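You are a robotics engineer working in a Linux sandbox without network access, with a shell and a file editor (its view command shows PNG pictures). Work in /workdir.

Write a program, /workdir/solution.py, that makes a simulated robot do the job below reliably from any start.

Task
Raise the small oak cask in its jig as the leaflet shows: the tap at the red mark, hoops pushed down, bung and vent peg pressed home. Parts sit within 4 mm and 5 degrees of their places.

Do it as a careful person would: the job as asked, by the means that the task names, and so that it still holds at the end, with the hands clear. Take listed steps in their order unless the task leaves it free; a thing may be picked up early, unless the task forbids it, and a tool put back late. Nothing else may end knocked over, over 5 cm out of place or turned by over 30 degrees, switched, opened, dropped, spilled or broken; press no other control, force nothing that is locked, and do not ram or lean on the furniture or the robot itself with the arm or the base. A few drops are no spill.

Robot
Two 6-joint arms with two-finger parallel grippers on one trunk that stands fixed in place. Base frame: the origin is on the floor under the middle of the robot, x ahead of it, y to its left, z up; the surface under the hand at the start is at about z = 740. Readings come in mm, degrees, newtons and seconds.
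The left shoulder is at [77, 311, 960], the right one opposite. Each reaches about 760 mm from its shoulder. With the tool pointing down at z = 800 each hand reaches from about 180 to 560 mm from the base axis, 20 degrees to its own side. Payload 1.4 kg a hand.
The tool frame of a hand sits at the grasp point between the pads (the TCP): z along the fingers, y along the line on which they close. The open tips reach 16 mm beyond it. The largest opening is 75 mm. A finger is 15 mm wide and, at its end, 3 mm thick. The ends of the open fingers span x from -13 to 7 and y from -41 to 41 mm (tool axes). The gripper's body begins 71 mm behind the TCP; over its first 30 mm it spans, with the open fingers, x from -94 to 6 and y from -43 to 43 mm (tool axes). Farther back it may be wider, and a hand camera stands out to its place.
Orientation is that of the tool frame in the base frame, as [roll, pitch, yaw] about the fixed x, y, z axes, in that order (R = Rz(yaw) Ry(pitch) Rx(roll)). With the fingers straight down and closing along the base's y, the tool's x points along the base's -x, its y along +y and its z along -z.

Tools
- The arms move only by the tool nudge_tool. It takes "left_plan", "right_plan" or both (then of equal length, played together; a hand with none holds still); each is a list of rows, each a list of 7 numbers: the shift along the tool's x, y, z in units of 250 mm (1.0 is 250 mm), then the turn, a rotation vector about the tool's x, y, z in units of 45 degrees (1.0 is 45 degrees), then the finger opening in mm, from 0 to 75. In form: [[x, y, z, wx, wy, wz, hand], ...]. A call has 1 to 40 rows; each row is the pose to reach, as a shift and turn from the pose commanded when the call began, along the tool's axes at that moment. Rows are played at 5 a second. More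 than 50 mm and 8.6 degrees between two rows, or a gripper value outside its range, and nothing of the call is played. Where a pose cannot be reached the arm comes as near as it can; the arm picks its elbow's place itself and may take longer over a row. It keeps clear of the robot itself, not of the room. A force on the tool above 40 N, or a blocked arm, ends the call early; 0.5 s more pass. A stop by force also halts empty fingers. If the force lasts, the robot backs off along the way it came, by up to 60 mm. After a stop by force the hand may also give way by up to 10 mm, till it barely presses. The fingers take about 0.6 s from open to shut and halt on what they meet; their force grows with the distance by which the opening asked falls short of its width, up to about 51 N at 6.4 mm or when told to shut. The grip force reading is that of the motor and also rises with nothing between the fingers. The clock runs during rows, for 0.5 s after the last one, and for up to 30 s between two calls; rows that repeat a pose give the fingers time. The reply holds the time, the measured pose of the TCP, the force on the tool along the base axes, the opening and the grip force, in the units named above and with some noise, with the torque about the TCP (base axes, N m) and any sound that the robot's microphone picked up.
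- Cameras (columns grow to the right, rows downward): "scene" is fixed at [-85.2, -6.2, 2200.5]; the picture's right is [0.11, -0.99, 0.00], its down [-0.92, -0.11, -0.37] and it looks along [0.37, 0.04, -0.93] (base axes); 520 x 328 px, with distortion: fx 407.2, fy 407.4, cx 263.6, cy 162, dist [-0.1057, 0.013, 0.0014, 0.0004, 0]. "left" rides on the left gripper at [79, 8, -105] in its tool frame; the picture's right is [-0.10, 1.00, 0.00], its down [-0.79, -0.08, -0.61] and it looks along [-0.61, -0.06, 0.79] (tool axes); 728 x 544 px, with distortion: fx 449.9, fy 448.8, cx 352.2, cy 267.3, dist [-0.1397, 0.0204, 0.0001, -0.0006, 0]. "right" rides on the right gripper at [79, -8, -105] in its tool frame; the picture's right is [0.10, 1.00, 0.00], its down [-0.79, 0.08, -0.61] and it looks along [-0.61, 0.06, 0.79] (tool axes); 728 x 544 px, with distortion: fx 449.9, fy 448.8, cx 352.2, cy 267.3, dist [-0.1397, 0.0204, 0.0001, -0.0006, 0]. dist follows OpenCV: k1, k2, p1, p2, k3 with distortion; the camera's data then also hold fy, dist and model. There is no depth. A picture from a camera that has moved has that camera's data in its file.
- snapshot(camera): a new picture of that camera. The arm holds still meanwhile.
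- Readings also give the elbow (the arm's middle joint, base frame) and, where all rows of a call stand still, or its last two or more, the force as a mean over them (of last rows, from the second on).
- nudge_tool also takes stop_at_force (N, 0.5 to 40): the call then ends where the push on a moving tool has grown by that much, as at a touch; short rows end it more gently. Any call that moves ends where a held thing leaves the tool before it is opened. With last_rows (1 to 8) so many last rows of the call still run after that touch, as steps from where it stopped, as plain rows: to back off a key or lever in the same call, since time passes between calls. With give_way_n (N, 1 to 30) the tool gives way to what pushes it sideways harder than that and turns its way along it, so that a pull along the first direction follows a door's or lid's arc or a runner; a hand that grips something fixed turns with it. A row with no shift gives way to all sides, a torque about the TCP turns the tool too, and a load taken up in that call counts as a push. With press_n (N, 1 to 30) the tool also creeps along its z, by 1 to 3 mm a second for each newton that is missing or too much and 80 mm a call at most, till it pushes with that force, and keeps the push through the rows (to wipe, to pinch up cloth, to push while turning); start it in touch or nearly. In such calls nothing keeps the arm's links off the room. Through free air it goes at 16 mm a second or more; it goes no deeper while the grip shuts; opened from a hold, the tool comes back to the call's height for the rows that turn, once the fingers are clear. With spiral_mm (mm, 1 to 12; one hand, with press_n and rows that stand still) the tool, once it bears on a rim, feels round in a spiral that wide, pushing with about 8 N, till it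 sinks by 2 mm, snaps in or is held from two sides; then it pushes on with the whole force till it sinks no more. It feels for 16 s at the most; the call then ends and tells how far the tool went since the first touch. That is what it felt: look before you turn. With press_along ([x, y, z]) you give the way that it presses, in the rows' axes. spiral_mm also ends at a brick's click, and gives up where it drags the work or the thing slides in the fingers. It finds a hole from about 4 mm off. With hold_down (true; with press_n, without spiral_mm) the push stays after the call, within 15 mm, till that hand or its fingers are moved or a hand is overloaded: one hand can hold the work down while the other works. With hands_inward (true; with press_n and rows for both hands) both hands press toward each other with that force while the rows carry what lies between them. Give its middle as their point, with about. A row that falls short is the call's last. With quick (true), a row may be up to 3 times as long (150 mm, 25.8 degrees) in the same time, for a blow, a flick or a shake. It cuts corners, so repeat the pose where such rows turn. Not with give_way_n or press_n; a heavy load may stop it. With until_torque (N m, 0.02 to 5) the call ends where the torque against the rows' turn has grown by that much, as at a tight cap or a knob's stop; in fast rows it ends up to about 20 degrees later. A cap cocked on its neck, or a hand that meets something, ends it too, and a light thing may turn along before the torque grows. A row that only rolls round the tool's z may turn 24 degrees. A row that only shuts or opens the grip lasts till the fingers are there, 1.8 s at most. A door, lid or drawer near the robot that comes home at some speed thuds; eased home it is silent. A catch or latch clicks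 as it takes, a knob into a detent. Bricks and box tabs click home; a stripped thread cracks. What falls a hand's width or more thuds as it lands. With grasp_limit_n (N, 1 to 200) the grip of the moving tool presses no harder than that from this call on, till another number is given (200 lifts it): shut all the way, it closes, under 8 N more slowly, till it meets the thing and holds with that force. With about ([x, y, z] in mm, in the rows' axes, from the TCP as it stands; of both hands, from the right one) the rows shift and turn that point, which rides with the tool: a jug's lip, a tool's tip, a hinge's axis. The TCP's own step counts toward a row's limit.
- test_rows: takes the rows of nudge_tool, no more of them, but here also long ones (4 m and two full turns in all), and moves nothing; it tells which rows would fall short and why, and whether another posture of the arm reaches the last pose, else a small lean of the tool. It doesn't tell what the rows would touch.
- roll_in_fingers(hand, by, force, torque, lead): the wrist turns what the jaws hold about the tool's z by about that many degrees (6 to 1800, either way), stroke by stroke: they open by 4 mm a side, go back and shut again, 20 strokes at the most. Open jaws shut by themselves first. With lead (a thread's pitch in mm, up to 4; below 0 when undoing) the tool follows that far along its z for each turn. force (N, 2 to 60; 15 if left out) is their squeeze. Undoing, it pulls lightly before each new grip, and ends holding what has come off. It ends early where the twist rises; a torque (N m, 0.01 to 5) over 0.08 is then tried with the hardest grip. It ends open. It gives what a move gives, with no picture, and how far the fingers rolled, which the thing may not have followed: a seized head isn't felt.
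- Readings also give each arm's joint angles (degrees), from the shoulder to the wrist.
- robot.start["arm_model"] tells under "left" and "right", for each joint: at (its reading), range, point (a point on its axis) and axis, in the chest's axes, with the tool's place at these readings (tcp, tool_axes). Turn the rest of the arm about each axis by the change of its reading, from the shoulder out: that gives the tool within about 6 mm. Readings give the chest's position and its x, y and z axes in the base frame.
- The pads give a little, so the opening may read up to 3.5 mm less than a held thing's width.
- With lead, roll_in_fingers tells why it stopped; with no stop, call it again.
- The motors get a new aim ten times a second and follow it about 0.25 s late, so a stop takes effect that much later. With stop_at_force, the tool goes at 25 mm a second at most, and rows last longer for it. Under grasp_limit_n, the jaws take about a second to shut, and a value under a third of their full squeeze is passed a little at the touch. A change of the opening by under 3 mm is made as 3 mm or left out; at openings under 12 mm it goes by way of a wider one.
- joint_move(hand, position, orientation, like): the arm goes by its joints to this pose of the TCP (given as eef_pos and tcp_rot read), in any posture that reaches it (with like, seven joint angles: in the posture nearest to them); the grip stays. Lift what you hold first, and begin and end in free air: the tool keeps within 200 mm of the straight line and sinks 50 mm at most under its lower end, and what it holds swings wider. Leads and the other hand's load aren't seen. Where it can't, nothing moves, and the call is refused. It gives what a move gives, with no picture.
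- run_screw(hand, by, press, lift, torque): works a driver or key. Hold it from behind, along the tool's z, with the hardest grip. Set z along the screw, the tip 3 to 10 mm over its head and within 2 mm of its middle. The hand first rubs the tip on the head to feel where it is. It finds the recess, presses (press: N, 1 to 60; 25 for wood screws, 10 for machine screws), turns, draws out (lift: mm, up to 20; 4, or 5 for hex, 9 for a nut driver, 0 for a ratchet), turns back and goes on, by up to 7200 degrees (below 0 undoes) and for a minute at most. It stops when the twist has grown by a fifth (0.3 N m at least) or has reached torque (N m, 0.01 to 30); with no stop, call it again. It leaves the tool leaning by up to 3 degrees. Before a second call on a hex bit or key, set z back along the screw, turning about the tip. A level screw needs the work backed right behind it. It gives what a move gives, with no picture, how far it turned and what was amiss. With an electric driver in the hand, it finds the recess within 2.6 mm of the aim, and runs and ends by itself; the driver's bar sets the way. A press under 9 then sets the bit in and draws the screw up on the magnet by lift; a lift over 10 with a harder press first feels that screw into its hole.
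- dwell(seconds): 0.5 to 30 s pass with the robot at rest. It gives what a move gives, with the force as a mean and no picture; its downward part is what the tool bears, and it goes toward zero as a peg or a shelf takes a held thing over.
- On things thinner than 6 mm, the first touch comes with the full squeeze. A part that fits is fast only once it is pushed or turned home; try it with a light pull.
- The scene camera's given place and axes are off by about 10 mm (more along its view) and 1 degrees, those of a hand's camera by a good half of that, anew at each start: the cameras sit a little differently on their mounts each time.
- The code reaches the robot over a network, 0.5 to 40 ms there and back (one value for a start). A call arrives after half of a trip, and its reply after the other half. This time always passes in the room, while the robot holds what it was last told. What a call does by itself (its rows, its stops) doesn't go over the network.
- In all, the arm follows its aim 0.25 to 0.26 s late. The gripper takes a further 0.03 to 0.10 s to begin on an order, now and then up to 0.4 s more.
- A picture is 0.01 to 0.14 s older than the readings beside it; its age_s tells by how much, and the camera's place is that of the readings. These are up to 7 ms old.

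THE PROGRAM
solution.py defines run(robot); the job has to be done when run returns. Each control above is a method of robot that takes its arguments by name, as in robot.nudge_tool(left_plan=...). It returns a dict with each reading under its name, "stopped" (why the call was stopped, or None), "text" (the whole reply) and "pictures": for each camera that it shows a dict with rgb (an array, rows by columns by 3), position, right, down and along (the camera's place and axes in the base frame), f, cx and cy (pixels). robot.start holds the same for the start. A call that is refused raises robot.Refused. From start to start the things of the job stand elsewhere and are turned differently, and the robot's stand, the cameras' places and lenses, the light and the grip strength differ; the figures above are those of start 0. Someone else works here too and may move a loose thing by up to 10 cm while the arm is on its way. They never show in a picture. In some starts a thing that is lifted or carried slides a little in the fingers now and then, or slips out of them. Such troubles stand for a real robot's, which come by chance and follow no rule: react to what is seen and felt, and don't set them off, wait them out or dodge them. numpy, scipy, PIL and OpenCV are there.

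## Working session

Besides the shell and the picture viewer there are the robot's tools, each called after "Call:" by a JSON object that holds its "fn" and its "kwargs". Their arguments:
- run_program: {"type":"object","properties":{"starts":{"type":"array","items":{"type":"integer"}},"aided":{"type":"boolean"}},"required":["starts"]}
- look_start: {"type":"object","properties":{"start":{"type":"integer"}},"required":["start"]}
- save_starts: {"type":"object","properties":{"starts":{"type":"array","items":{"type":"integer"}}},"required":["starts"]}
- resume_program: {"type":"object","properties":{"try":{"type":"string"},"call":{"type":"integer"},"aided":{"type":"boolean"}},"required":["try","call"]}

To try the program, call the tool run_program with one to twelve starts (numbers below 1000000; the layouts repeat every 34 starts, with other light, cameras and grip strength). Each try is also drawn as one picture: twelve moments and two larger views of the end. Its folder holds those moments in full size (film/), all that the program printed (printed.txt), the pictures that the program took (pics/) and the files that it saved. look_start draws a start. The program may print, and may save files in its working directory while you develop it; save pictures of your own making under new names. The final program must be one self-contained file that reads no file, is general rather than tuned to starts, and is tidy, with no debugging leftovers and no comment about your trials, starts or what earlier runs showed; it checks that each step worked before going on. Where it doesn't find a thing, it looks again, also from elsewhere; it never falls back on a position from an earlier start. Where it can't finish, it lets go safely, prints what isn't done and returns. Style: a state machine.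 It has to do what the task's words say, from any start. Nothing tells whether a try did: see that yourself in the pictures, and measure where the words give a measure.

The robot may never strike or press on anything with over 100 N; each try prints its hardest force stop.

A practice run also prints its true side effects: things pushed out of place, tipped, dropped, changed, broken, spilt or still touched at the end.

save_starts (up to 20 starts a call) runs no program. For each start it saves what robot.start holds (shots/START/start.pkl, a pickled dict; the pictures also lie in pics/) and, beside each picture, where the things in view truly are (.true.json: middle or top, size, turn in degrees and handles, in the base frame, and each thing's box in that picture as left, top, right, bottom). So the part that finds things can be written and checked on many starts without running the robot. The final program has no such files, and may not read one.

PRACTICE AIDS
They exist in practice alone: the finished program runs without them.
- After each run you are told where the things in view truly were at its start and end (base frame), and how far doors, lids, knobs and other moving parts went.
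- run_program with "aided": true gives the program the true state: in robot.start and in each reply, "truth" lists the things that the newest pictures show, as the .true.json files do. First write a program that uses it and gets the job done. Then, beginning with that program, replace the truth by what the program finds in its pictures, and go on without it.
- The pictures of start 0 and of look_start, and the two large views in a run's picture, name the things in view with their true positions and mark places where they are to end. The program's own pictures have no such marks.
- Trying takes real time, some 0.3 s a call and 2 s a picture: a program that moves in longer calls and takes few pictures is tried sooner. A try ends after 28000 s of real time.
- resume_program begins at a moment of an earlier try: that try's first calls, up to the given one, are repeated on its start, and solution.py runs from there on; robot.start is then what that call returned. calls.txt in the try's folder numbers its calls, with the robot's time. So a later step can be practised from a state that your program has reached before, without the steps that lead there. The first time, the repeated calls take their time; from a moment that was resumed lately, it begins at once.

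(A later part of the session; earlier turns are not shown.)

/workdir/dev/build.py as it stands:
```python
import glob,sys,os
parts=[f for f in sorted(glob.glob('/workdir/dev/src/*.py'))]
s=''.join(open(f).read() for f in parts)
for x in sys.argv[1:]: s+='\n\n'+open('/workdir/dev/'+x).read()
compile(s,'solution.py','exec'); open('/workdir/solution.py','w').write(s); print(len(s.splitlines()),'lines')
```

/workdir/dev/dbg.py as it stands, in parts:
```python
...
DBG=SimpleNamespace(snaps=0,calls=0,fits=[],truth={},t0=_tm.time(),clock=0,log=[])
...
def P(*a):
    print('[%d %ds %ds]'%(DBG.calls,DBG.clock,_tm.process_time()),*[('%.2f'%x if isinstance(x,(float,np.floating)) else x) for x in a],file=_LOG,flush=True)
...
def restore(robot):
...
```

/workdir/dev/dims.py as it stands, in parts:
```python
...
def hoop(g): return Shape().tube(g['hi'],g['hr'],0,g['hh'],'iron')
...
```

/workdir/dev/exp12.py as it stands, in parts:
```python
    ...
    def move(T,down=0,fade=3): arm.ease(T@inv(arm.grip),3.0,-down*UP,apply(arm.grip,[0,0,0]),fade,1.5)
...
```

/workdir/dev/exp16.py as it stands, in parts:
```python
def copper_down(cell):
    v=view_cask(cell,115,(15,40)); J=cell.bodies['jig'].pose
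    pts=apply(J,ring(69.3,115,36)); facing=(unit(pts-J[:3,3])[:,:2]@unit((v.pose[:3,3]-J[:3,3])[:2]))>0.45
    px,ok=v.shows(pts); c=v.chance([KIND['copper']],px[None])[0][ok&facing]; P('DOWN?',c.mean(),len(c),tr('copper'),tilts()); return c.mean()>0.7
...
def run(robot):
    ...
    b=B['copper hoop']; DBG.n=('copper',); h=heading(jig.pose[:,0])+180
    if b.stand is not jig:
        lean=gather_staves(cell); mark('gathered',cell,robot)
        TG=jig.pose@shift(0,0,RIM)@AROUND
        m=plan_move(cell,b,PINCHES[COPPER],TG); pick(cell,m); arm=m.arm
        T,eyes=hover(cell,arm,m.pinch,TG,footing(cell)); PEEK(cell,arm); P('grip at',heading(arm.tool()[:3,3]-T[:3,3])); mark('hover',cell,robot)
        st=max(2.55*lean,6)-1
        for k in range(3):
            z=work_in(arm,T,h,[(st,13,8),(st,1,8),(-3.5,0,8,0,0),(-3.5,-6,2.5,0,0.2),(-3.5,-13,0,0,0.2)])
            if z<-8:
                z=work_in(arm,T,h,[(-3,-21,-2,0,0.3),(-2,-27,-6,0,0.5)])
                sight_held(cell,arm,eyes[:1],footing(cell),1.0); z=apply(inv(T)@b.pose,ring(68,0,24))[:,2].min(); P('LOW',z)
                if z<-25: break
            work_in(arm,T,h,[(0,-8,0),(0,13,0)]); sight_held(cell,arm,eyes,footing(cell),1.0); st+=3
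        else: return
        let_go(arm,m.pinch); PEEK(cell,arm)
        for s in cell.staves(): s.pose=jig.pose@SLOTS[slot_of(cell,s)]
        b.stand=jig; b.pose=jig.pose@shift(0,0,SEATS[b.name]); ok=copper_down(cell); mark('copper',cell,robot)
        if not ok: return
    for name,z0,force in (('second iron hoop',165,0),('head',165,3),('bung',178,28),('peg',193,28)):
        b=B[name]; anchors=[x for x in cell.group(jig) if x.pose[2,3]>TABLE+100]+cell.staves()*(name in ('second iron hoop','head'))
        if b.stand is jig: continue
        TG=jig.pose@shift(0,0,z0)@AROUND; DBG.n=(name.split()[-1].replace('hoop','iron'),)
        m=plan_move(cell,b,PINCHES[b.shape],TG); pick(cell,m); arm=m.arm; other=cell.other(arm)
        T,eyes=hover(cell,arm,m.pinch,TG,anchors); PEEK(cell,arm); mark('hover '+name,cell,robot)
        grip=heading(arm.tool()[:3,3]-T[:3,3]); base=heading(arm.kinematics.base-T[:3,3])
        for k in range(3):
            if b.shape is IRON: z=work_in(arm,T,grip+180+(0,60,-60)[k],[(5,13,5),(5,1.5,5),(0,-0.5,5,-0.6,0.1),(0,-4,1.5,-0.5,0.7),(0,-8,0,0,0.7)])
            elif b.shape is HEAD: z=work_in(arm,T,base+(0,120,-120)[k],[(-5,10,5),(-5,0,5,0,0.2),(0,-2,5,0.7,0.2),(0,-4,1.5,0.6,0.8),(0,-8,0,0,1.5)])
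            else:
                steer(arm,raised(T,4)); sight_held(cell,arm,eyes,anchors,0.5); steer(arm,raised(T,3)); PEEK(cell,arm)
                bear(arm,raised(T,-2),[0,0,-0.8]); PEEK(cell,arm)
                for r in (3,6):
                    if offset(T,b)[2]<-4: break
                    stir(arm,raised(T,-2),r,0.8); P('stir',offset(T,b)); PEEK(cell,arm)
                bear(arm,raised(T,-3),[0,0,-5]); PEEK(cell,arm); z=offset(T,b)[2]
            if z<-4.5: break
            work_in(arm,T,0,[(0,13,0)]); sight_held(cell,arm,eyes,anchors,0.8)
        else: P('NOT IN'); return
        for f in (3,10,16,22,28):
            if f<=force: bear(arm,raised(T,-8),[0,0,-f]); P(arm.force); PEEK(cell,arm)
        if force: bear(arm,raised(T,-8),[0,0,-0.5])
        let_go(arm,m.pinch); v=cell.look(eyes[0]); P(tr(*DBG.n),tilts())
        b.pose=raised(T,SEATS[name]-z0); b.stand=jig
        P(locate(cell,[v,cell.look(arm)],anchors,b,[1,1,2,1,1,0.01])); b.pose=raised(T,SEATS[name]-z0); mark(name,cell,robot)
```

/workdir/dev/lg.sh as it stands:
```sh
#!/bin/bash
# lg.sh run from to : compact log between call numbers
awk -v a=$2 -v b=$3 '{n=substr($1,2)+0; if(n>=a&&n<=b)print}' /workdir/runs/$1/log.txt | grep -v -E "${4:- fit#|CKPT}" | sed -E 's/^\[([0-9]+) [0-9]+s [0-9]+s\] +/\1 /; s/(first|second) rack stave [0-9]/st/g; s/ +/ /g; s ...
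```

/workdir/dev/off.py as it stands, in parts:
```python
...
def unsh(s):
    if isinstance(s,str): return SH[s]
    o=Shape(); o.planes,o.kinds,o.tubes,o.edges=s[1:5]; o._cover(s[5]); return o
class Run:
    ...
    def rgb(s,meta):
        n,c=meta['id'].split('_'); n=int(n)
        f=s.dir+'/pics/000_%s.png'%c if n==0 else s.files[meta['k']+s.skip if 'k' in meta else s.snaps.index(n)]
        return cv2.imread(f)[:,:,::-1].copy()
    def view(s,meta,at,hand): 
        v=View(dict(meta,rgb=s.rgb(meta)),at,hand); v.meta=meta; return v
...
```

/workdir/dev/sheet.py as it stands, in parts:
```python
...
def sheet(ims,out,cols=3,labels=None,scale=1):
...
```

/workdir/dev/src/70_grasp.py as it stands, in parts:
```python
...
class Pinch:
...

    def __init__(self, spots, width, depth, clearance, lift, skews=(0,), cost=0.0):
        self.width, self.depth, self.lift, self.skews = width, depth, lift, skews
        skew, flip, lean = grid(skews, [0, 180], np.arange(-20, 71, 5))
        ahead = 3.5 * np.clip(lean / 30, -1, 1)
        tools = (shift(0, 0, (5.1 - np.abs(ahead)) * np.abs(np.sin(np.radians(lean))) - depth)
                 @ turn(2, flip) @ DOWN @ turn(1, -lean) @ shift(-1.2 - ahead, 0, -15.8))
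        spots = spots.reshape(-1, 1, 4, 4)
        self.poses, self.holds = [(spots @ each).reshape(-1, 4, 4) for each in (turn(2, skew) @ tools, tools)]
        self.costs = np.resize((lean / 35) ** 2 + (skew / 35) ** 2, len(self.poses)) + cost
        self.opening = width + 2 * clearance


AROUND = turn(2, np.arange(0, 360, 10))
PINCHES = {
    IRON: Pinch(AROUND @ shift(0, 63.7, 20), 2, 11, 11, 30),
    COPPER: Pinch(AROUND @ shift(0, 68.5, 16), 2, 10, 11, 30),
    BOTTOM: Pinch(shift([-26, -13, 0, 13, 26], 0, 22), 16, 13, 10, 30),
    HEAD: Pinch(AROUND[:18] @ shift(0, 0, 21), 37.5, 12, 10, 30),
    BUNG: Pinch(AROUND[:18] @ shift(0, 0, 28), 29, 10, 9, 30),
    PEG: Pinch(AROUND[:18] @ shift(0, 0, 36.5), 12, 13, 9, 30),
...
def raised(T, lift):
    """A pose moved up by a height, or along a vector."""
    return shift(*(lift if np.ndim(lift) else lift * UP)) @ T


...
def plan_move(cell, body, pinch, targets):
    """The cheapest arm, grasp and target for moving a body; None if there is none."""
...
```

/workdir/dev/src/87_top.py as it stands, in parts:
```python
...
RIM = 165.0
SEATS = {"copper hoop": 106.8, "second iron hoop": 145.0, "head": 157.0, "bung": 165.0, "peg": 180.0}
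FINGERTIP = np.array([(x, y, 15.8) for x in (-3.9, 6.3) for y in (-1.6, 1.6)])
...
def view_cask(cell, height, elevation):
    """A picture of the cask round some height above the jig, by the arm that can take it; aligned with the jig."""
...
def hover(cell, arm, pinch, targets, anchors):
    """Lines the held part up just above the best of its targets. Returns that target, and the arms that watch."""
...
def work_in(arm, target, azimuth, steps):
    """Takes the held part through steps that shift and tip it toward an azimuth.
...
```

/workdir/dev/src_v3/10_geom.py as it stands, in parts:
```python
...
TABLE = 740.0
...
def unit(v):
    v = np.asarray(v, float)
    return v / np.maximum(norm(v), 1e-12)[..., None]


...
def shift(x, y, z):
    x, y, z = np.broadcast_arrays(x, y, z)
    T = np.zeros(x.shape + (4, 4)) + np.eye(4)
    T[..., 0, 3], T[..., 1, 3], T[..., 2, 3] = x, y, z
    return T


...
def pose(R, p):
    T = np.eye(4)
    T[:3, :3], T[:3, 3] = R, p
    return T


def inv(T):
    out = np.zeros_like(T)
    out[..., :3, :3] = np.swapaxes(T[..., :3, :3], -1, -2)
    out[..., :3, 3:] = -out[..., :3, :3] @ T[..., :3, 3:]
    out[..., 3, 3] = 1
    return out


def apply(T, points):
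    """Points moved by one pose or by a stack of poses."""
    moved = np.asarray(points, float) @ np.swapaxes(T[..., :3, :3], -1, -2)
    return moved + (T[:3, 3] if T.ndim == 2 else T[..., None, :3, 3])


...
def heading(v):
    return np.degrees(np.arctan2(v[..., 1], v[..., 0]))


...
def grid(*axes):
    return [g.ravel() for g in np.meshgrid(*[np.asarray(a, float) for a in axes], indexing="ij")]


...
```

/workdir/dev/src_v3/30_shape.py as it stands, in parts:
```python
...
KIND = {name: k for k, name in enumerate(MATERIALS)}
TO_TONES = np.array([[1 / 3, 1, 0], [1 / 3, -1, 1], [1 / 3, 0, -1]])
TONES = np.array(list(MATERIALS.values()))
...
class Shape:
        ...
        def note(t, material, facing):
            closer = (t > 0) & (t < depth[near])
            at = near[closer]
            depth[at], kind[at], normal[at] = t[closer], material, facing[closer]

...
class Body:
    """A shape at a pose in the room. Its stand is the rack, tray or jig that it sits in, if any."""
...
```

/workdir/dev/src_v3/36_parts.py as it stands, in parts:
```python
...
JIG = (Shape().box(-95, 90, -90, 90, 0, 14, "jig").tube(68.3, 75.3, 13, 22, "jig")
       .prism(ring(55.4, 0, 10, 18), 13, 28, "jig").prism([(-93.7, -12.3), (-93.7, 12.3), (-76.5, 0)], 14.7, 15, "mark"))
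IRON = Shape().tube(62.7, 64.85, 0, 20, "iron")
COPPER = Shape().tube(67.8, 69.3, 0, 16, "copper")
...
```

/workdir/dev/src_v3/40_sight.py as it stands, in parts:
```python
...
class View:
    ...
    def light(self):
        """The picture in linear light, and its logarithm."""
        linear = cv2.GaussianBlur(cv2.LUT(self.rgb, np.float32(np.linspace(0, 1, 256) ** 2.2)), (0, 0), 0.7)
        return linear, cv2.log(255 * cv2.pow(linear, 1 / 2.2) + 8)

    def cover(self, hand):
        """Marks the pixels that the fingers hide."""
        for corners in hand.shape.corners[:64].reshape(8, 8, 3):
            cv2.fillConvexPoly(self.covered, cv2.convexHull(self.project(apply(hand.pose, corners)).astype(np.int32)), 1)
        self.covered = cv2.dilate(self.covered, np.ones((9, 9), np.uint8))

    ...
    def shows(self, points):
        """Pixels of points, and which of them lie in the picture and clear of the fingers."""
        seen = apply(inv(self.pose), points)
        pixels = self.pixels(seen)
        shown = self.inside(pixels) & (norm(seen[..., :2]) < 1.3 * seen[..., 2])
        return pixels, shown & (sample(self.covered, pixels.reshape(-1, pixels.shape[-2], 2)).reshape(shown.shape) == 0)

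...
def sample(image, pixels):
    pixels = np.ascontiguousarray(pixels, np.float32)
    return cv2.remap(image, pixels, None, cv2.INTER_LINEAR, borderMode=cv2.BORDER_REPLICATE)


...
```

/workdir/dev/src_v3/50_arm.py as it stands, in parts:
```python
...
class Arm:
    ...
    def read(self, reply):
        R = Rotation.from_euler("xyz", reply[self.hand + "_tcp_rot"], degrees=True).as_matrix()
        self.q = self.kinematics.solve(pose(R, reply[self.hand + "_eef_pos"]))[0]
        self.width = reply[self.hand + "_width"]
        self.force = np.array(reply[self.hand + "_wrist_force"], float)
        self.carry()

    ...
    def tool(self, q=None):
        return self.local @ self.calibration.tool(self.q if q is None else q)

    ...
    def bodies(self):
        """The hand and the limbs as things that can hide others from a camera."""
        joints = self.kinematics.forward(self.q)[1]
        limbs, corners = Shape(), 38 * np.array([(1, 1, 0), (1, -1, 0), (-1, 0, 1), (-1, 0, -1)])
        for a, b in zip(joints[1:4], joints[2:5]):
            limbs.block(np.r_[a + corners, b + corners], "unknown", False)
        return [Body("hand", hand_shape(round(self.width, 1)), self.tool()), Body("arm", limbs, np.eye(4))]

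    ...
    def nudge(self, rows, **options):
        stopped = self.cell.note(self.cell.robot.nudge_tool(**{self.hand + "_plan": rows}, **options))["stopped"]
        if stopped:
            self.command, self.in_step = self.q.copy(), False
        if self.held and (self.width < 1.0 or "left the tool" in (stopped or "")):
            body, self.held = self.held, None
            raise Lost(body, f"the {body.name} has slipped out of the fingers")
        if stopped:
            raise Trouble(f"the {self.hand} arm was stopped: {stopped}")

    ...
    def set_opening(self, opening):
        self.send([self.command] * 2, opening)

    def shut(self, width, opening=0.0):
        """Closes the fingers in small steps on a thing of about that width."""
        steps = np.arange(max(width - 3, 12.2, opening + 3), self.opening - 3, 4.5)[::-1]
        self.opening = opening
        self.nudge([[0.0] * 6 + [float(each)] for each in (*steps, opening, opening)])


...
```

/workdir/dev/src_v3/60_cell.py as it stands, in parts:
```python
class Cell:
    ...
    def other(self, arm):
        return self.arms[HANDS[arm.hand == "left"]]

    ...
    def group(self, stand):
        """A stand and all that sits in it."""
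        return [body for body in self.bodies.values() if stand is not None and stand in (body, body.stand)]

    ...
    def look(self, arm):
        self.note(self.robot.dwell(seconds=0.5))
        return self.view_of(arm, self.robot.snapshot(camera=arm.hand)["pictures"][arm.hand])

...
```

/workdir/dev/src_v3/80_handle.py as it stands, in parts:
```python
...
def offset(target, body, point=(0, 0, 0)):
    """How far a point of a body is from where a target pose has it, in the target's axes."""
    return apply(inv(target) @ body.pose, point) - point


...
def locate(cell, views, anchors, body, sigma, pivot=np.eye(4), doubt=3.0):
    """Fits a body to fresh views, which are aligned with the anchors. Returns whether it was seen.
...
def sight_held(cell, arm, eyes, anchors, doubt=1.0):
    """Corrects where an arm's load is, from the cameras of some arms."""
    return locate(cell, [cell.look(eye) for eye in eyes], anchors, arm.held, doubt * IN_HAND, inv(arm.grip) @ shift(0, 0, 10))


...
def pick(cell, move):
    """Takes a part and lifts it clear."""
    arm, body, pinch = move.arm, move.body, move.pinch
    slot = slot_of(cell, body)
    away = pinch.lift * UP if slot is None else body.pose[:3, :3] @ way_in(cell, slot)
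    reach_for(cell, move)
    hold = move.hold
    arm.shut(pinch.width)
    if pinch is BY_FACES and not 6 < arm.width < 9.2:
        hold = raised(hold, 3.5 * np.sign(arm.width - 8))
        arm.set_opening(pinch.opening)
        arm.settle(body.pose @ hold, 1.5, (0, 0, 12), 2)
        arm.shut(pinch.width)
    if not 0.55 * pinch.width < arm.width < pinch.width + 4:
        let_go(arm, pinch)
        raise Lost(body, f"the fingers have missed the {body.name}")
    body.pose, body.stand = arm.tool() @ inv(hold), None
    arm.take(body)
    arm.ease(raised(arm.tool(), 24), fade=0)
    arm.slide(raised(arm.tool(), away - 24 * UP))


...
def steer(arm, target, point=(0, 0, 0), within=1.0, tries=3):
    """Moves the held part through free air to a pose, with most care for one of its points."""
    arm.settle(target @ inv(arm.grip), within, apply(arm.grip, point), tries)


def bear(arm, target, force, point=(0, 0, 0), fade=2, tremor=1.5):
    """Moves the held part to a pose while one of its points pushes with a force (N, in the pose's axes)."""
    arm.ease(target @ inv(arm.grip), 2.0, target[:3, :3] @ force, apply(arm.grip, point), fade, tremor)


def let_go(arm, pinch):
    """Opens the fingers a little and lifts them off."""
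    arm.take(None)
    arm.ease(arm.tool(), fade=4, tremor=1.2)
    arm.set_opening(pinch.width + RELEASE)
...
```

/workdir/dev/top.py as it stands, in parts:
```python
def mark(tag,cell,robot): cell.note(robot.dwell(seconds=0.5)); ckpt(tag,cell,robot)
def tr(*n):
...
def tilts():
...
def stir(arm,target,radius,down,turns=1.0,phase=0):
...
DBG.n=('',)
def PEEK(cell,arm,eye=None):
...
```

View /workdir/runs/033_start14/film.png

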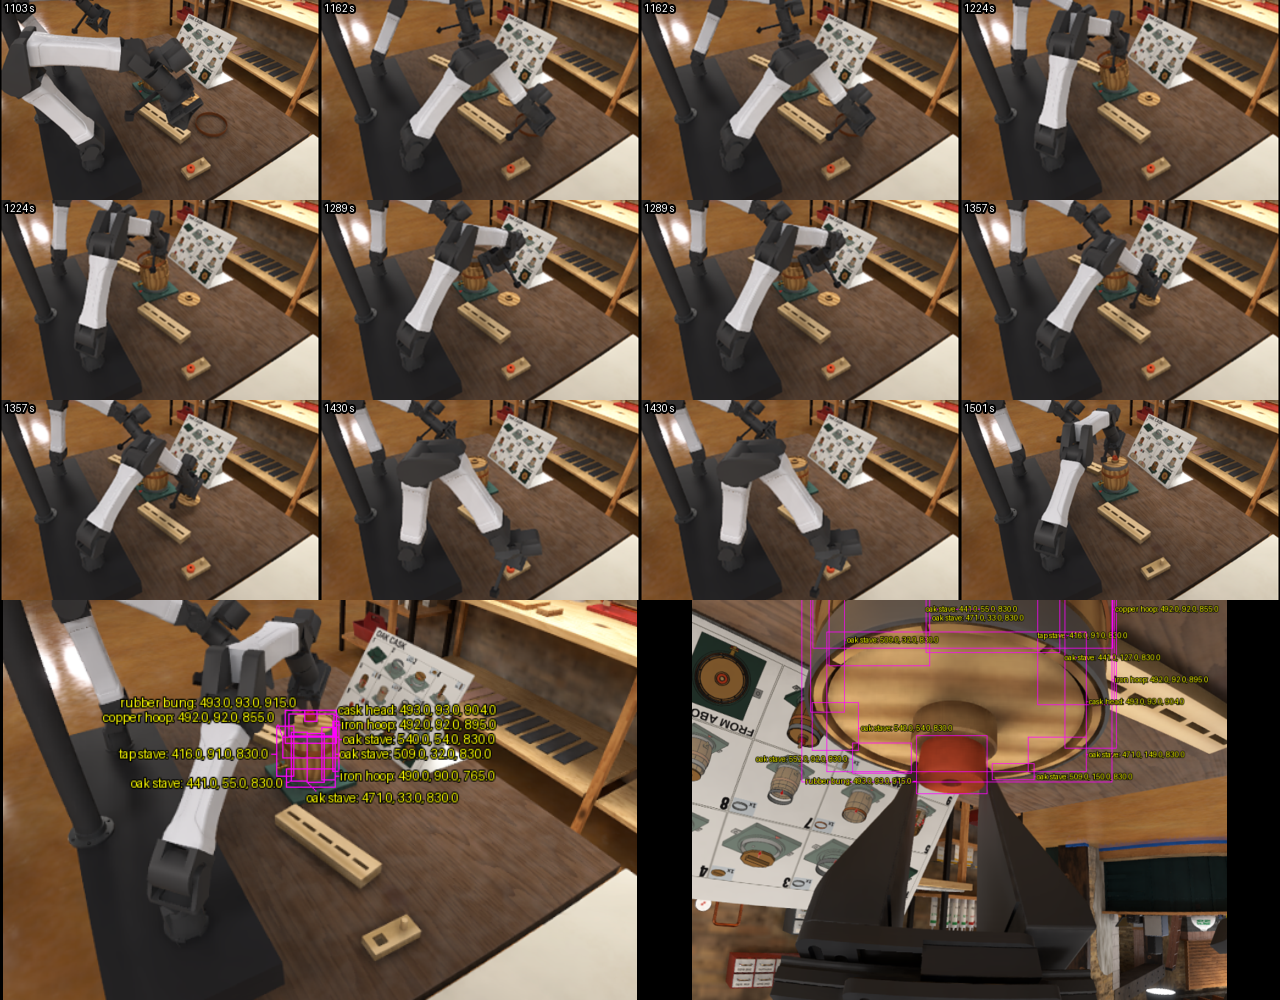

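```bash
cd /workdir/dev; grep -E "fit#" ../runs/033_start14/log.txt | tail -14 | cut -c1-260; grep CKPT ../runs/033_start14/log.txt; python - <<'E'
import cv2,numpy as np
d='/workdir/runs/033_start14/pics/'
ims=[cv2.imread(d+f) for f in ('800_left.png','802_right.png','814_left.png','824_left.png')]
out=[]
for im in ims:
    b,g,r=[im[...,k].astype(int) for k in range(3)]
    m=(r>1.9*g)&(r>110); m=cv2.erode(m.astype(np.uint8),np.ones((7,7))); n,l,st,c=cv2.connectedComponentsWithStats(m); k=1+st[1:,4].argmax(); x,y=c[k].astype(int)
    p=cv2.copyMakeBorder(im,100,100,100,100,0); out.append(cv2.resize(p[y+100-70:y+100+70,x+100-70:x+100+70],None,fx=2.2,fy=2.2,interpolation=cv2.INTER_CUBIC))
cv2.imwrite('/workdir/pics/a.png',np.hstack(out))
E
```

```text
[718 1432s 25s]  fit#39 align ['718_right'] tray 0.97/0.88/53 peg 0.65/0.70/15 [ 0.6 -1.6 -4.1  0.1  0.7  0.1]
[718 1432s 25s]  fit#40 locate ['718_right'] tray 0.97/0.88/54 peg 0.64/0.69/15 bung 0.94/0.80/41 [ 1.1  0.4 -0.7 -0.5  0.6  0. ] [-0.2 -0.1  0.2  0.1  0.1  0.1]
[722 1439s 25s]  fit#41 align ['722_right'] tray 0.97/0.88/53 peg 0.70/0.71/12 [ 0.3 -0.7  0.  -0.  -0.  -0.1]
[722 1439s 25s]  fit#42 locate ['722_right'] tray 0.97/0.88/53 peg 0.70/0.71/12 bung 0.94/0.64/40 [ 0.2  0.2 -0.1  0.2  0.   0. ] [-0. -0.  0. -0.  0.  0.]
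[732 1461s 26s]  fit#43 align ['730_left'] second iron hoop 0.87/0.40/79 copper hoop 0.86/0.49/49 head 0.90/0.38/35 [-3.4  2.6  2.9 -0.  -1.8  0. ]
[732 1461s 26s]  fit#44 align ['732_right'] second iron hoop 0.52/0.51/37 head 0.95/0.81/37 [ 1.3  2.   2.2  0.4 -0.  -0. ]
[732 1461s 27s]  fit#45 locate ['730_left', '732_right'] second iron hoop 0.74/0.48/118 copper hoop 0.87/0.46/49 head 0.97/0.64/72 bung 0.68/0.46/72 [ 0.3 -2.4  2.5 -0.2 -3.4  0.2] [-0.5 -0.2  0.3  0.2 -0.2  0. ] [-0.1  0.  -0.2  0.1 -0.1 -0. ]
[732 1461s 27s]  fit#46 locate ['730_left', '732_right'] second iron hoop 0.73/0.46/118 copper hoop 0.85/0.47/49 head 0.97/0.63/72 bung 0.70/0.49/69 [ 2.9 -2.8 -1.  -0.  -3.2 -0.7] [-0.9  0.5  0.9 -0.1 -0.1  0.2] [-0.4 -0.3 -0.3  0.4 -0.4 -0.2]
[738 1470s 27s]  fit#47 align ['736_left'] second iron hoop 0.85/0.41/75 copper hoop 0.84/0.43/49 head 0.92/0.39/32 [ 0.1  0.2 -0.1 -0.2 -0.1 -0. ]
[738 1470s 27s]  fit#48 align ['738_right'] second iron hoop 0.45/0.45/40 head 0.94/0.70/33 [-0.9 -0.4  0.3  0.  -0.   0. ]
[738 1470s 28s]  fit#49 locate ['736_left', '738_right'] second iron hoop 0.72/0.43/116 copper hoop 0.84/0.49/49 head 0.96/0.58/64 bung 0.80/0.61/72 [ 1.   2.7 -1.   0.1 -0.6 -0.1] [-0.4  0.2  0.6  0.   0.2 -0. ] [-0.2 -0.3 -0.2  0.2 -0.2  0. ]
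[747 1482s 28s]  fit#50 align ['745_left'] second iron hoop 0.86/0.39/75 copper hoop 0.85/0.41/49 head 0.90/0.23/31 [ 0.4 -0.5 -0.8  0.1  0.  -0. ]
[747 1482s 28s]  fit#51 align ['747_right'] second iron hoop 0.67/0.47/47 head 0.91/0.37/32 [-2.5 -2.3 -0.8  1.4 -1.1 -0. ]
[747 1482s 29s]  fit#52 locate ['745_left', '747_right'] second iron hoop 0.81/0.47/122 copper hoop 0.85/0.42/49 head 0.95/0.33/62 bung 0.88/0.70/61 [ 0.4 -0.1 -0.4 -0.   0.2  0. ] [-0.   0.1  0.   0.   0.1 -0. ] [ 0.2  0.1 -0.3  0.2 -0.1  0. ]
[550 1142s 2s] CKPT gathered
[577 1196s 5s] CKPT hover
[620 1255s 7s] CKPT copper
[646 1312s 12s] CKPT hover second iron hoop
[665 1337s 15s] CKPT second iron hoop
[692 1394s 22s] CKPT hover head
[714 1421s 25s] CKPT head
[740 1472s 28s] CKPT hover bung
```

View /workdir/pics/a.png

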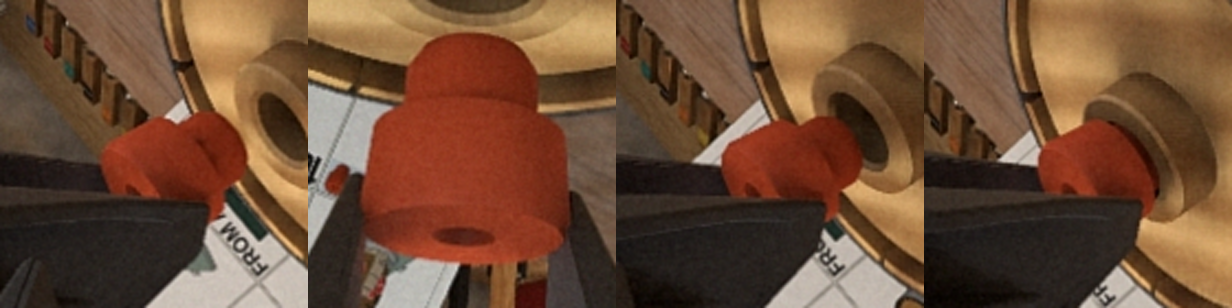

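```bash
cd /workdir/dev; python - <<'E'
s=open('src/70_grasp.py').read()
s=s.replace("def __init__(self, spots, width, depth, clearance, lift, skews=(0,), cost=0.0):\n        self.width, self.depth, self.lift, self.skews = width, depth, lift, skews",
"def __init__(self, spots, width, depth, clearance, lift, skews=(0,), cost=0.0, shut_to=0.0):\n        self.width, self.depth, self.lift, self.skews, self.shut_to = width, depth, lift, skews, shut_to")
s=s.replace("29, 10, 9, 30),","29, 10, 9, 30, shut_to=24.5),")
open('src/70_grasp.py','w').write(s)
s=open('src/80_handle.py').read()
s=s.replace("    hold = move.hold\n    arm.shut(pinch.width)","    hold = move.hold\n    arm.shut(pinch.width, pinch.shut_to)")
s=s.replace("if not 0.55 * pinch.width < arm.width","if not max(0.55 * pinch.width, pinch.shut_to + 0.8) < arm.width")
open('src/80_handle.py','w').write(s)
s=open('src/50_arm.py').read()
s=s.replace("(self.width < 1.0 or","(self.width < self.opening + 0.8 or")
open('src/50_arm.py','w').write(s)
s=open('src/87_top.py').read()
s=s.replace('"head": 157.0, "bung": 165.0, "peg": 180.0','"head": 153.0, "bung": 161.0, "peg": 176.0')
open('src/87_top.py','w').write(s)
E
cat > exp17.py <<'E'
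def st(arm,T,b): P('   st',offset(T,b),'F',arm.force,'lead',arm.command-arm.q,'mm',arm.kinematics.tool(arm.command)[:3,3]-arm.kinematics.tool(arm.q)[:3,3],'w',arm.width)
@guarded
def run(robot):
    cell=DBG.cell=restore(robot); jig=cell.bodies['jig']; B=cell.bodies
    B['head'].pose=jig.pose@shift(0,0,153)
    for name,z0 in (('bung',174),('peg',189)):
        b=B[name]; anchors=[x for x in cell.group(jig) if x.pose[2,3]>TABLE+100]
        if b.stand is jig: continue
        TG=jig.pose@shift(0,0,z0)@AROUND; DBG.n=('bung','peg')
        m=plan_move(cell,b,PINCHES[b.shape],TG); pick(cell,m); arm=m.arm; other=cell.other(arm)
        T,eyes=hover(cell,arm,m.pinch,TG,anchors); PEEK(cell,arm); mark('hover '+name,cell,robot)
        for k in range(4):
            steer(arm,raised(T,5)); sight_held(cell,arm,eyes,anchors,0.5); steer(arm,raised(T,4)); PEEK(cell,arm)
            bear(arm,raised(T,-2),[0,0,-0.8]); PEEK(cell,arm)
            for r in (3,6):
                if offset(T,b)[2]<-4: break
                stir(arm,raised(T,-2),r,0.8); P('stir',offset(T,b)); PEEK(cell,arm)
            bear(arm,raised(T,-3),[0,0,-4]); PEEK(cell,arm); z=offset(T,b)[2]
            if z<-4.5: break
            work_in(arm,T,0,[(0,13,0)]); sight_held(cell,arm,eyes,anchors,0.8)
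        else: P('NOT IN'); return
        arm.set_opening(0); st(arm,T,b)
        try: bear(arm,raised(T,-11),[0,0,-32],fade=3)
        except Trouble as e: P(e)
        st(arm,T,b); PEEK(cell,arm)
        if name=='bung':
            arm.free=False
            bear(arm,raised(T,-13),[0,0,-19],fade=20); st(arm,T,b)
            bear(arm,raised(T,-13),[0,0,-14]); st(arm,T,b)
            way=(arm.kinematics.tool(arm.command)[:3,3]-arm.kinematics.tool(arm.q)[:3,3]); way=arm.kinematics.tool(arm.command)[:3,:3].T@unit(way)
            r=cell.note(robot.nudge_tool(**{arm.hand+'_plan':[[0]*7]*20},press_n=28,press_along=way.tolist())); P(r['text']); st(arm,T,b); PEEK(cell,arm)
            if r['stopped']: arm.command=arm.q.copy()
            r=cell.note(robot.dwell(seconds=1)); st(arm,T,b)
        arm.free=False
        bear(arm,raised(T,-13),[0,0,-0.5]); st(arm,T,b); arm.in_step=False
        let_go(arm,m.pinch); v=cell.look(eyes[0]); P(tr(*DBG.n),tilts())
        b.pose=raised(T,SEATS[name]-z0); b.stand=jig
        P(locate(cell,[v,cell.look(arm)],anchors,b,[1,1,2,1,1,0.01])); b.pose=raised(T,SEATS[name]-z0); mark(name,cell,robot)
E
python build.py dbg.py top.py exp17.py
```

```text
2218 lines
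```

Call:
{"fn": "resume_program", "kwargs": {"try": "033_start14", "call": 714, "aided": true}}

```text
start 14: the program ran to its end; ended at 1408 s after 3 calls; force stops 0; side effects: none; picture: runs/034_start14/film.png
truly, at the start (base frame, mm): tap stave middle [350.0, -60.0, 821.0], turned -76.0 degrees; oak stave middle [376.0, -107.0, 821.0], turned -76.0 degrees; oak stave middle [389.0, -157.0, 821.0], turned -76.0 degrees; oak stave middle [402.0, -208.0, 821.0], turned -76.0 degrees; oak stave middle [415.0, -258.0, 821.0], turned -76.0 degrees; oak stave middle [399.0, 483.0, 821.0], turned -67.0 degrees; oak stave middle [419.0, 435.0, 821.0], turned -67.0 degrees; oak stave middle [441.0, 387.0, 821.0], turned -67.0 degrees; oak stave middle [460.0, 339.0, 821.0], turned -67.0 degrees; oak stave middle [480.0, 291.0, 821.0], turned -67.0 degrees; iron hoop middle [635.0, 286.0, 750.0], turned -78.0 degrees; iron hoop middle [690.0, 451.0, 750.0], turned -89.0 degrees; copper hoop middle [575.0, -271.0, 748.0], turned -80.0 degrees; cask bottom middle [646.0, 72.0, 751.0], turned -91.0 degrees; cask head middle [592.0, -75.0, 750.0], turned -64.0 degrees; rubber bung middle [355.0, -424.0, 761.0], turned -90.0 degrees
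truly, at the end (base frame, mm): tap stave middle [409.0, 91.0, 828.0], turned -90.0 degrees; oak stave middle [469.0, 32.0, 830.0], turned -19.0 degrees; oak stave middle [440.0, 127.0, 830.0], turned -125.0 degrees; oak stave middle [507.0, 31.0, 830.0], turned 17.0 degrees; oak stave middle [540.0, 53.0, 830.0], turned 54.0 degrees; oak stave middle [551.0, 92.0, 830.0], turned 92.0 degrees; oak stave middle [539.0, 128.0, 830.0], turned 127.0 degrees; oak stave middle [508.0, 150.0, 830.0], turned 163.0 degrees; oak stave middle [471.0, 149.0, 830.0], turned -161.0 degrees; oak stave middle [439.0, 55.0, 830.0], turned -55.0 degrees; iron hoop middle [489.0, 90.0, 765.0], turned -123.0 degrees; iron hoop middle [487.0, 89.0, 912.0], turned -119.0 degrees; copper hoop middle [692.0, -315.0, 748.0], turned -84.0 degrees; rubber bung middle [355.0, -424.0, 761.0], turned -90.0 degrees; vent peg middle [405.0, -423.0, 766.0], turned -90.0 degrees; stave holder middle [444.0, 386.0, 753.0], turned -68.0 degrees
CRASH Lost('the bung is not where it was')
```

```bash
cd /workdir/dev; r=$(ls ../runs | tail -1); echo $r; ./lg.sh $r 547 9999 ' fit#' 230| head -120; grep -A22 "clock:" ../runs/$r/log.txt | grep -v "^\[" | cut -c1-300
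```

```text
034_start14
550 RESUME /workdir/runs/033_start14/ckpt_0550.pkl 354.45
553 locate bung False
```

```bash
cd /workdir/dev; python - <<'E'
a=open('exp16.py').read(); b=open('exp17.py').read()
a=a.replace("(-3.5,-13,0,0,0.2)]","(-3.5,-15,0,0,0.3)]").replace("if z<-8:","if z<-6.5:")
a=a.replace("(('second iron hoop',165,0),('head',165,3),('bung',178,28),('peg',193,28))","(('second iron hoop',165,0),('head',165,3))").replace("(0,-8,0,0,1.5)","(0,-12,0,0,1.5)").replace("raised(T,-8)","raised(T,-12)")
a=a.replace("PEEK(cell,arm)","pass")
i=b.index("    B['head'].pose")
s=b[:b.index('@guarded')]+"_PEEK=PEEK\ndef PEEK(c,a):\n    if 'bung' in DBG.n: _PEEK(c,a)\n"+a+b[i:].replace("arm.set_opening(0);","P(list(DBG.last)); arm.set_opening(0);")
open('exp18.py','w').write(s)
E
python build.py dbg.py top.py exp18.py
```

```text
2270 lines
```

Call:
{"fn": "resume_program", "kwargs": {"try": "024_start14", "call": 534, "aided": true}}

```text
start 14: the program ran to its end; ended at 1232 s after 58 calls; force stops 0; side effects: none; picture: runs/035_start14/film.png
truly, at the start (base frame, mm): tap stave middle [350.0, -60.0, 821.0], turned -76.0 degrees; oak stave middle [376.0, -107.0, 821.0], turned -76.0 degrees; oak stave middle [389.0, -157.0, 821.0], turned -76.0 degrees; oak stave middle [402.0, -208.0, 821.0], turned -76.0 degrees; oak stave middle [415.0, -258.0, 821.0], turned -76.0 degrees; oak stave middle [399.0, 483.0, 821.0], turned -67.0 degrees; oak stave middle [419.0, 435.0, 821.0], turned -67.0 degrees; oak stave middle [441.0, 387.0, 821.0], turned -67.0 degrees; oak stave middle [460.0, 339.0, 821.0], turned -67.0 degrees; oak stave middle [480.0, 291.0, 821.0], turned -67.0 degrees; iron hoop middle [635.0, 286.0, 750.0], turned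 -78.0 degrees; iron hoop middle [690.0, 451.0, 750.0], turned -89.0 degrees; copper hoop middle [575.0, -271.0, 748.0], turned -80.0 degrees; cask bottom middle [646.0, 72.0, 751.0], turned -91.0 degrees; cask head middle [592.0, -75.0, 750.0], turned -64.0 degrees; rubber bung middle [355.0, -424.0, 761.0], turned -90.0 degrees
truly, at the end (base frame, mm): tap stave middle [414.0, 91.0, 830.0], turned -90.0 degrees; oak stave middle [469.0, 32.0, 830.0], turned -19.0 degrees; oak stave middle [440.0, 127.0, 830.0], turned -127.0 degrees; oak stave middle [506.0, 32.0, 830.0], turned 18.0 degrees; oak stave middle [538.0, 55.0, 830.0], turned 54.0 degrees; oak stave middle [551.0, 92.0, 830.0], turned 91.0 degrees; oak stave middle [539.0, 127.0, 830.0], turned 126.0 degrees; oak stave middle [508.0, 149.0, 830.0], turned 162.0 degrees; oak stave middle [471.0, 149.0, 830.0], turned -162.0 degrees; oak stave middle [439.0, 55.0, 830.0], turned -55.0 degrees; iron hoop middle [489.0, 90.0, 765.0], turned -123.0 degrees; copper hoop middle [489.0, 90.0, 855.0], turned -33.0 degrees; cask head middle [592.0, -75.0, 750.0], turned -64.0 degrees; rubber bung middle [355.0, -424.0, 761.0], turned -90.0 degrees; vent peg middle [405.0, -423.0, 766.0], turned -90.0 degrees; stave holder middle [393.0, -156.0, 753.0], turned -76.0 degrees
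```

```bash
cd /workdir/dev; r=$(ls ../runs | tail -1); echo $r; ./lg.sh $r 547 9999 ' fit#|steer|locate (copper|second|head)' 260| head -120; grep -A22 "clock:" ../runs/$r/log.txt | grep -v "^\[" | cut -c1-300
```

```text
035_start14
548 leans [6.6 1.2 0. 1.6 2.2 0.6 0. 0. 0.6 1.] 6000100000
549 CKPT gathered
558 reached copper hoop right lean 40 skew 0 err [0.8 -0.4 0.9]
561 picked copper hoop right w 1.90 q [-2.7 38.3 92.4 7.6 5.4 4.7]
564 watch from [-79.3 205.6 114.4]
574 grip at -57.69
575 CKPT hover
578 bear [-0. 0. 0.] -> [3.4 -0.3 164.6] [-8. 0.2] 50.50 w 1.90
579 bear [-0. 0. -0.2] -> [3. -1.3 157.4] [-2.1 0.6] 50.00 w 1.90
580 bear [-0. 0. -0.3] -> [4.8 -0.7 153.3] [-0.4 0.3] 50.00 w 1.90
581 bear [-0. 0. -0.3] -> [3.3 -0.7 145.7] [1.9 0.1] 49.80 w 1.90
582 bear [-0. 0. -0.5] -> [1.3 -1.9 136.4] [6. 0.5] 50.20 w 1.90
584 LOW -35.37
589 watch from [-78.4 -232.9 159.5]
591 DOWN? 0.26 6 copper(489, 90, 855)/0 1001200000
592 CKPT copper
```

```bash
cd /workdir/dev; cat show.py; grep "fit#" ../runs/035_start14/log.txt | tail -2 | cut -c1-250; python show.py 035 20 2>&1 | tail -3
```

```text
from off import *
r=Run(sys.argv[1]); ks=[]
for a in sys.argv[2:]:
    if a.startswith('-'): continue
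    ks+=list(range(int(a.split(':')[0]),int(a.split(':')[1]))) if ':' in a else [int(a)]
o=dict(a[1:].split('=') for a in sys.argv[2:] if a.startswith('-'))
sc=float(o.get('s',1)); crop=tuple(map(int,o['c'].split(','))) if 'c' in o else None
ims=[im[:int(440*sc)] if not crop else im for k in ks for im in r.show(k,sc,crop,not o.get('b'))]
sheet(ims,'/workdir/pics/a.png',int(o.get('n',2)),None,float(o.get('z',1)))
[584 1218s 4s]  fit#12 locate ['584_left'] jig 0.94/0.82/29 first iron hoop 0.47/0.00/4 copper hoop 0.86/0.65/52 [ 0.2  1.4  0.6 -0.6 -0.5  0.5] [-0.5  0.  -0.3 -0.3 -0.2 -0. ]
[591 1230s 4s]  fit#13 align ['591_right'] jig 0.95/0.84/55 first iron hoop 0.55/0.00/6 [-2.6 -0.5 -2.4 -0.3  0.4  0.4]
    r=s.fits[k]; B=[Body(n,unsh(x),p1 if after else p0) for n,x,p0,p1 in r['B']]; out=[]
      ~~~~~~^^^
IndexError: list index out of range
```

```bash
cd /workdir/dev; cat > t22.py <<'E'
from off import *
out=[]
for run,k in (('035',13),('033',None),('031',0),('031',1)):
    r=Run(run)
    if k is None: k=[i for i,f in enumerate(r.fits) if f['call']==619][0]
    f=r.fits[k]; meta,at,hand,sc=f['views'][0]
    if run=='031': r.skip=len(r.files)-len([l for l in open(r.dir+'/log.txt') if 'TRUE' in l])-1-max(v[0]['k'] for x in r.fits for v in x['views'])+len([l for l in open(r.dir+'/log.txt') if 'TRUE' in l])-3
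    v=r.view(meta,f['after'][0],hand); out.append(v.rgb[:430,100:620])
sheet(out[:2],'/workdir/pics/a.png',2,None,1.0)
E
python t22.py
```

```text
(no output)
```

View /workdir/pics/a.png

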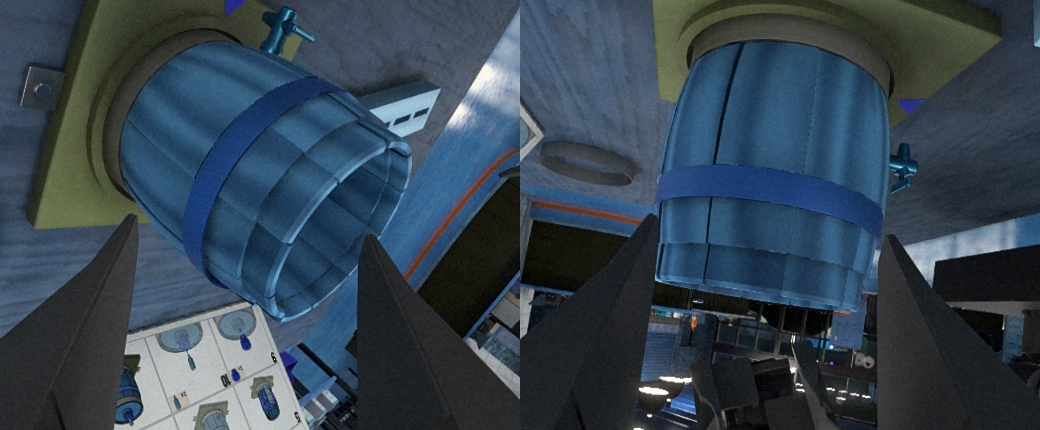

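```bash
cd /workdir/dev; cat >> src/87_top.py <<'E'


def hoop_heights(cell, view, hoop):
    """Heights above the jig of a hoop's lower edge along the side that faces a camera, where its colour shows."""
    jig, radius = cell.bodies["jig"].pose, hoop.shape.half[0]
    heights = SEATS[hoop.name] + np.arange(-12, 66 if hoop.shape is COPPER else 30, 0.5)
    a, z = grid(np.radians(heading(apply(inv(jig), view.pose[:3, 3])) + np.linspace(-48, 48, 25)), heights)
    pixels, shown = view.shows(apply(jig, np.c_[radius * np.cos(a), radius * np.sin(a), z]).reshape(25, -1, 3))
    contrast = (TONES[hoop.shape.tubes[0][4]] - TONES[KIND["oak"]]) * [0, 1, 1]
    metal = sample(view.light()[1], pixels) @ TO_TONES @ contrast / (contrast @ contrast)
    step = ndimage.convolve1d(metal, np.repeat([0.1, -0.1], 10), mode="nearest") * ndimage.minimum_filter1d(shown, 21)
    step = step.reshape(5, 5, -1).mean(1)
    return heights[step.argmax(1)], step.max(1)
E
cat > t22.py <<'E'
from off import *
for run,calls,name in (('035',[591,584],'copper hoop'),('033',[619,611,664,684,713],'copper hoop'),('033',[664,684,690,713,732,644],'second iron hoop'),('031',[603,613],'copper hoop'),('031',[603,613],'second iron hoop')):
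    r=Run(run)
    if run=='031': r.skip-=4
    for f in r.fits:
        if f['call'] in calls and f['by']=='align':
            meta,at,hand,sc=f['views'][0]; v=r.view(meta,f['after'][0],hand)
            J=[b for b in f['B'] if b[0]=='jig'][0][3]; cell=SimpleNamespace(bodies={'jig':Body('jig',JIG,J)})
            hand_=[Body(n,unsh(x),p1) for n,x,p0,p1 in f['B'] if n=='hand'][-1]; v.cover(hand_)
            d=v.pose[:3,3]-J[:3,3]-[0,0,140]
            h,s=hoop_heights(cell,v,Body(name,COPPER if 'cop' in name else IRON,J)); print(run,meta['id'],name[:6],'elev %d'%np.degrees(np.arcsin(unit(d)[2])),h,s.round(2))
E
python t22.py
```

```text
035 584_left copper elev 33 [135.3 138.3 141.3 144.3 146.8] [0.71 0.99 0.92 0.88 0.88]
035 591_right copper elev 23 [106.8 107.3 107.3 107.8 108.3] [0.92 1.07 0.94 1.05 0.88]
033 611_left copper elev 57 [156.3 145.3 148.8 151.3 157.3] [0.4  0.59 0.51 0.23 0.24]
033 619_right copper elev 7 [107.3 107.3 107.8 107.8 107.8] [0.8  0.92 1.06 0.93 0.56]
033 662_right copper elev 46 [106.8 106.3 106.8 106.8 107.3] [0.2  0.57 0.68 0.59 0.57]
033 664_left copper elev 33 [ 94.8  94.8  94.8 171.8 141.3] [0.   0.   0.   0.49 0.32]
033 682_left copper elev 34 [107.3 170.3 170.3 106.3 107.3] [0.74 0.97 1.16 0.92 0.7 ]
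033 684_right copper elev 37 [169.8  94.8  94.8  94.8 164.8] [0.24 0.   0.   0.   0.01]
033 711_left copper elev 34 [106.8 170.3 169.8 106.8 106.3] [0.79 0.87 1.08 0.95 0.71]
033 713_right copper elev 33 [161.3 171.3 171.3 171.8  94.8] [0.04 0.81 1.11 0.34 0.  ]
033 642_right second elev 46 [173.  172.5 170.  144.  174. ] [0.14 0.19 0.18 0.16 0.08]
033 644_left second elev 32 [133.  133.  133.  165.  165.5] [0.   0.   0.   0.18 0.18]
033 662_right second elev 46 [144.5 145.  145.  145.5 146.5] [0.27 0.59 0.55 0.51 0.45]
033 664_left second elev 33 [133.  133.  133.  162.  145.5] [0.   0.   0.   0.04 0.51]
033 682_left second elev 34 [145. 145. 145. 145. 145.] [0.63 0.69 0.76 0.7  0.61]
033 684_right second elev 37 [163.5 133.  133.  174.5 165.5] [0.07 0.   0.   0.01 0.06]
033 688_left second elev 33 [145. 145. 145. 145. 145.] [0.61 0.69 0.74 0.71 0.6 ]
033 690_right second elev 33 [145.  161.5 161.5 162.  147.5] [0.6  0.04 0.01 0.05 0.2 ]
033 711_left second elev 34 [145.  145.  145.  145.  145.5] [0.62 0.7  0.74 0.71 0.6 ]
033 713_right second elev 33 [146.5 172.5 173.  173.  147. ] [0.49 0.13 0.08 0.09 0.24]
033 730_left second elev 32 [144.5 145.  145.  145.  145.5] [0.47 0.68 0.76 0.7  0.61]
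033 732_right second elev 44 [133. 133. 133. 133. 133.] [0. 0. 0. 0. 0.]
031 603_right copper elev 27 [149.8 148.3 147.3 145.8 144.3] [0.73 0.95 0.98 0.98 0.93]
031 603_right copper elev 27 [149.8 148.3 147.3 146.3 144.8] [0.72 0.95 0.99 0.98 0.93]
031 613_right copper elev 7 [158.3 159.3 157.8 155.3 150.8] [0.56 0.57 0.52 0.55 0.26]
031 613_right copper elev 7 [158.3 159.3 157.8 155.3 150.8] [0.56 0.57 0.52 0.54 0.18]
031 603_right second elev 27 [163.  161.5 161.5 160.5 158.5] [0.34 0.37 0.41 0.43 0.3 ]
031 603_right second elev 27 [163.5 162.  161.5 161.  159.5] [0.34 0.37 0.41 0.43 0.21]
031 613_right second elev 7 [173.5 174.  173.5 172.  168.5] [0.07 0.06 0.48 1.03 0.97]
031 613_right second elev 7 [173.5 172.5 173.5 172.  169. ] [0.07 0.06 0.46 1.02 0.76]
```

```bash
cd /workdir/dev; python - <<'E'
s=open('exp18.py').read()
i=s.index("    v=view_cask(cell,115"); j=s.index("@guarded")
s=s[:i]+"    h,c=hoop_heights(cell,view_cask(cell,115,(15,40)),cell.bodies['copper hoop']); P('DOWN?',h,c,tr('copper'),tilts()); return np.median(h[c>0.3])<111\n"+s[j:]
open('exp18.py','w').write(s)
E
python build.py dbg.py top.py exp18.py
```

```text
2281 lines
```

Call:
{"fn": "resume_program", "kwargs": {"try": "024_start14", "call": 534, "aided": true}}

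```text
start 14: the program ran to its end; ended at 1416 s after 151 calls; force stops 0; side effects: cask bung is still touched; picture: runs/036_start14/film.png
truly, at the start (base frame, mm): tap stave middle [350.0, -60.0, 821.0], turned -76.0 degrees; oak stave middle [376.0, -107.0, 821.0], turned -76.0 degrees; oak stave middle [389.0, -157.0, 821.0], turned -76.0 degrees; oak stave middle [402.0, -208.0, 821.0], turned -76.0 degrees; oak stave middle [415.0, -258.0, 821.0], turned -76.0 degrees; oak stave middle [399.0, 483.0, 821.0], turned -67.0 degrees; oak stave middle [419.0, 435.0, 821.0], turned -67.0 degrees; oak stave middle [441.0, 387.0, 821.0], turned -67.0 degrees; oak stave middle [460.0, 339.0, 821.0], turned -67.0 degrees; oak stave middle [480.0, 291.0, 821.0], turned -67.0 degrees; iron hoop middle [635.0, 286.0, 750.0], turned -78.0 degrees; iron hoop middle [690.0, 451.0, 750.0], turned -89.0 degrees; copper hoop middle [575.0, -271.0, 748.0], turned -80.0 degrees; cask bottom middle [646.0, 72.0, 751.0], turned -91.0 degrees; cask head middle [592.0, -75.0, 750.0], turned -64.0 degrees; rubber bung middle [355.0, -424.0, 761.0], turned -90.0 degrees
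truly, at the end (base frame, mm): tap stave middle [414.0, 92.0, 830.0], turned -92.0 degrees; oak stave middle [469.0, 32.0, 830.0], turned -18.0 degrees; oak stave middle [440.0, 127.0, 830.0], turned -127.0 degrees; oak stave middle [507.0, 31.0, 830.0], turned 19.0 degrees; oak stave middle [539.0, 54.0, 830.0], turned 54.0 degrees; oak stave middle [551.0, 91.0, 830.0], turned 90.0 degrees; oak stave middle [538.0, 127.0, 830.0], turned 126.0 degrees; oak stave middle [508.0, 149.0, 830.0], turned 161.0 degrees; oak stave middle [470.0, 149.0, 830.0], turned -163.0 degrees; oak stave middle [439.0, 55.0, 830.0], turned -54.0 degrees; iron hoop middle [490.0, 90.0, 765.0], turned -123.0 degrees; iron hoop middle [488.0, 90.0, 895.0], turned -120.0 degrees; copper hoop middle [489.0, 90.0, 855.0], turned -30.0 degrees; cask bottom middle [490.0, 90.0, 780.0], turned -90.0 degrees; cask head middle [488.0, 90.0, 903.0], turned -44.0 degrees; rubber bung middle [355.0, -424.0, 761.0], turned -89.0 degrees
CRASH Trouble('the right arm was stopped: stopped in row 6 (right hand): the held thing left the tool; the commanded pose is now the measured one')
```

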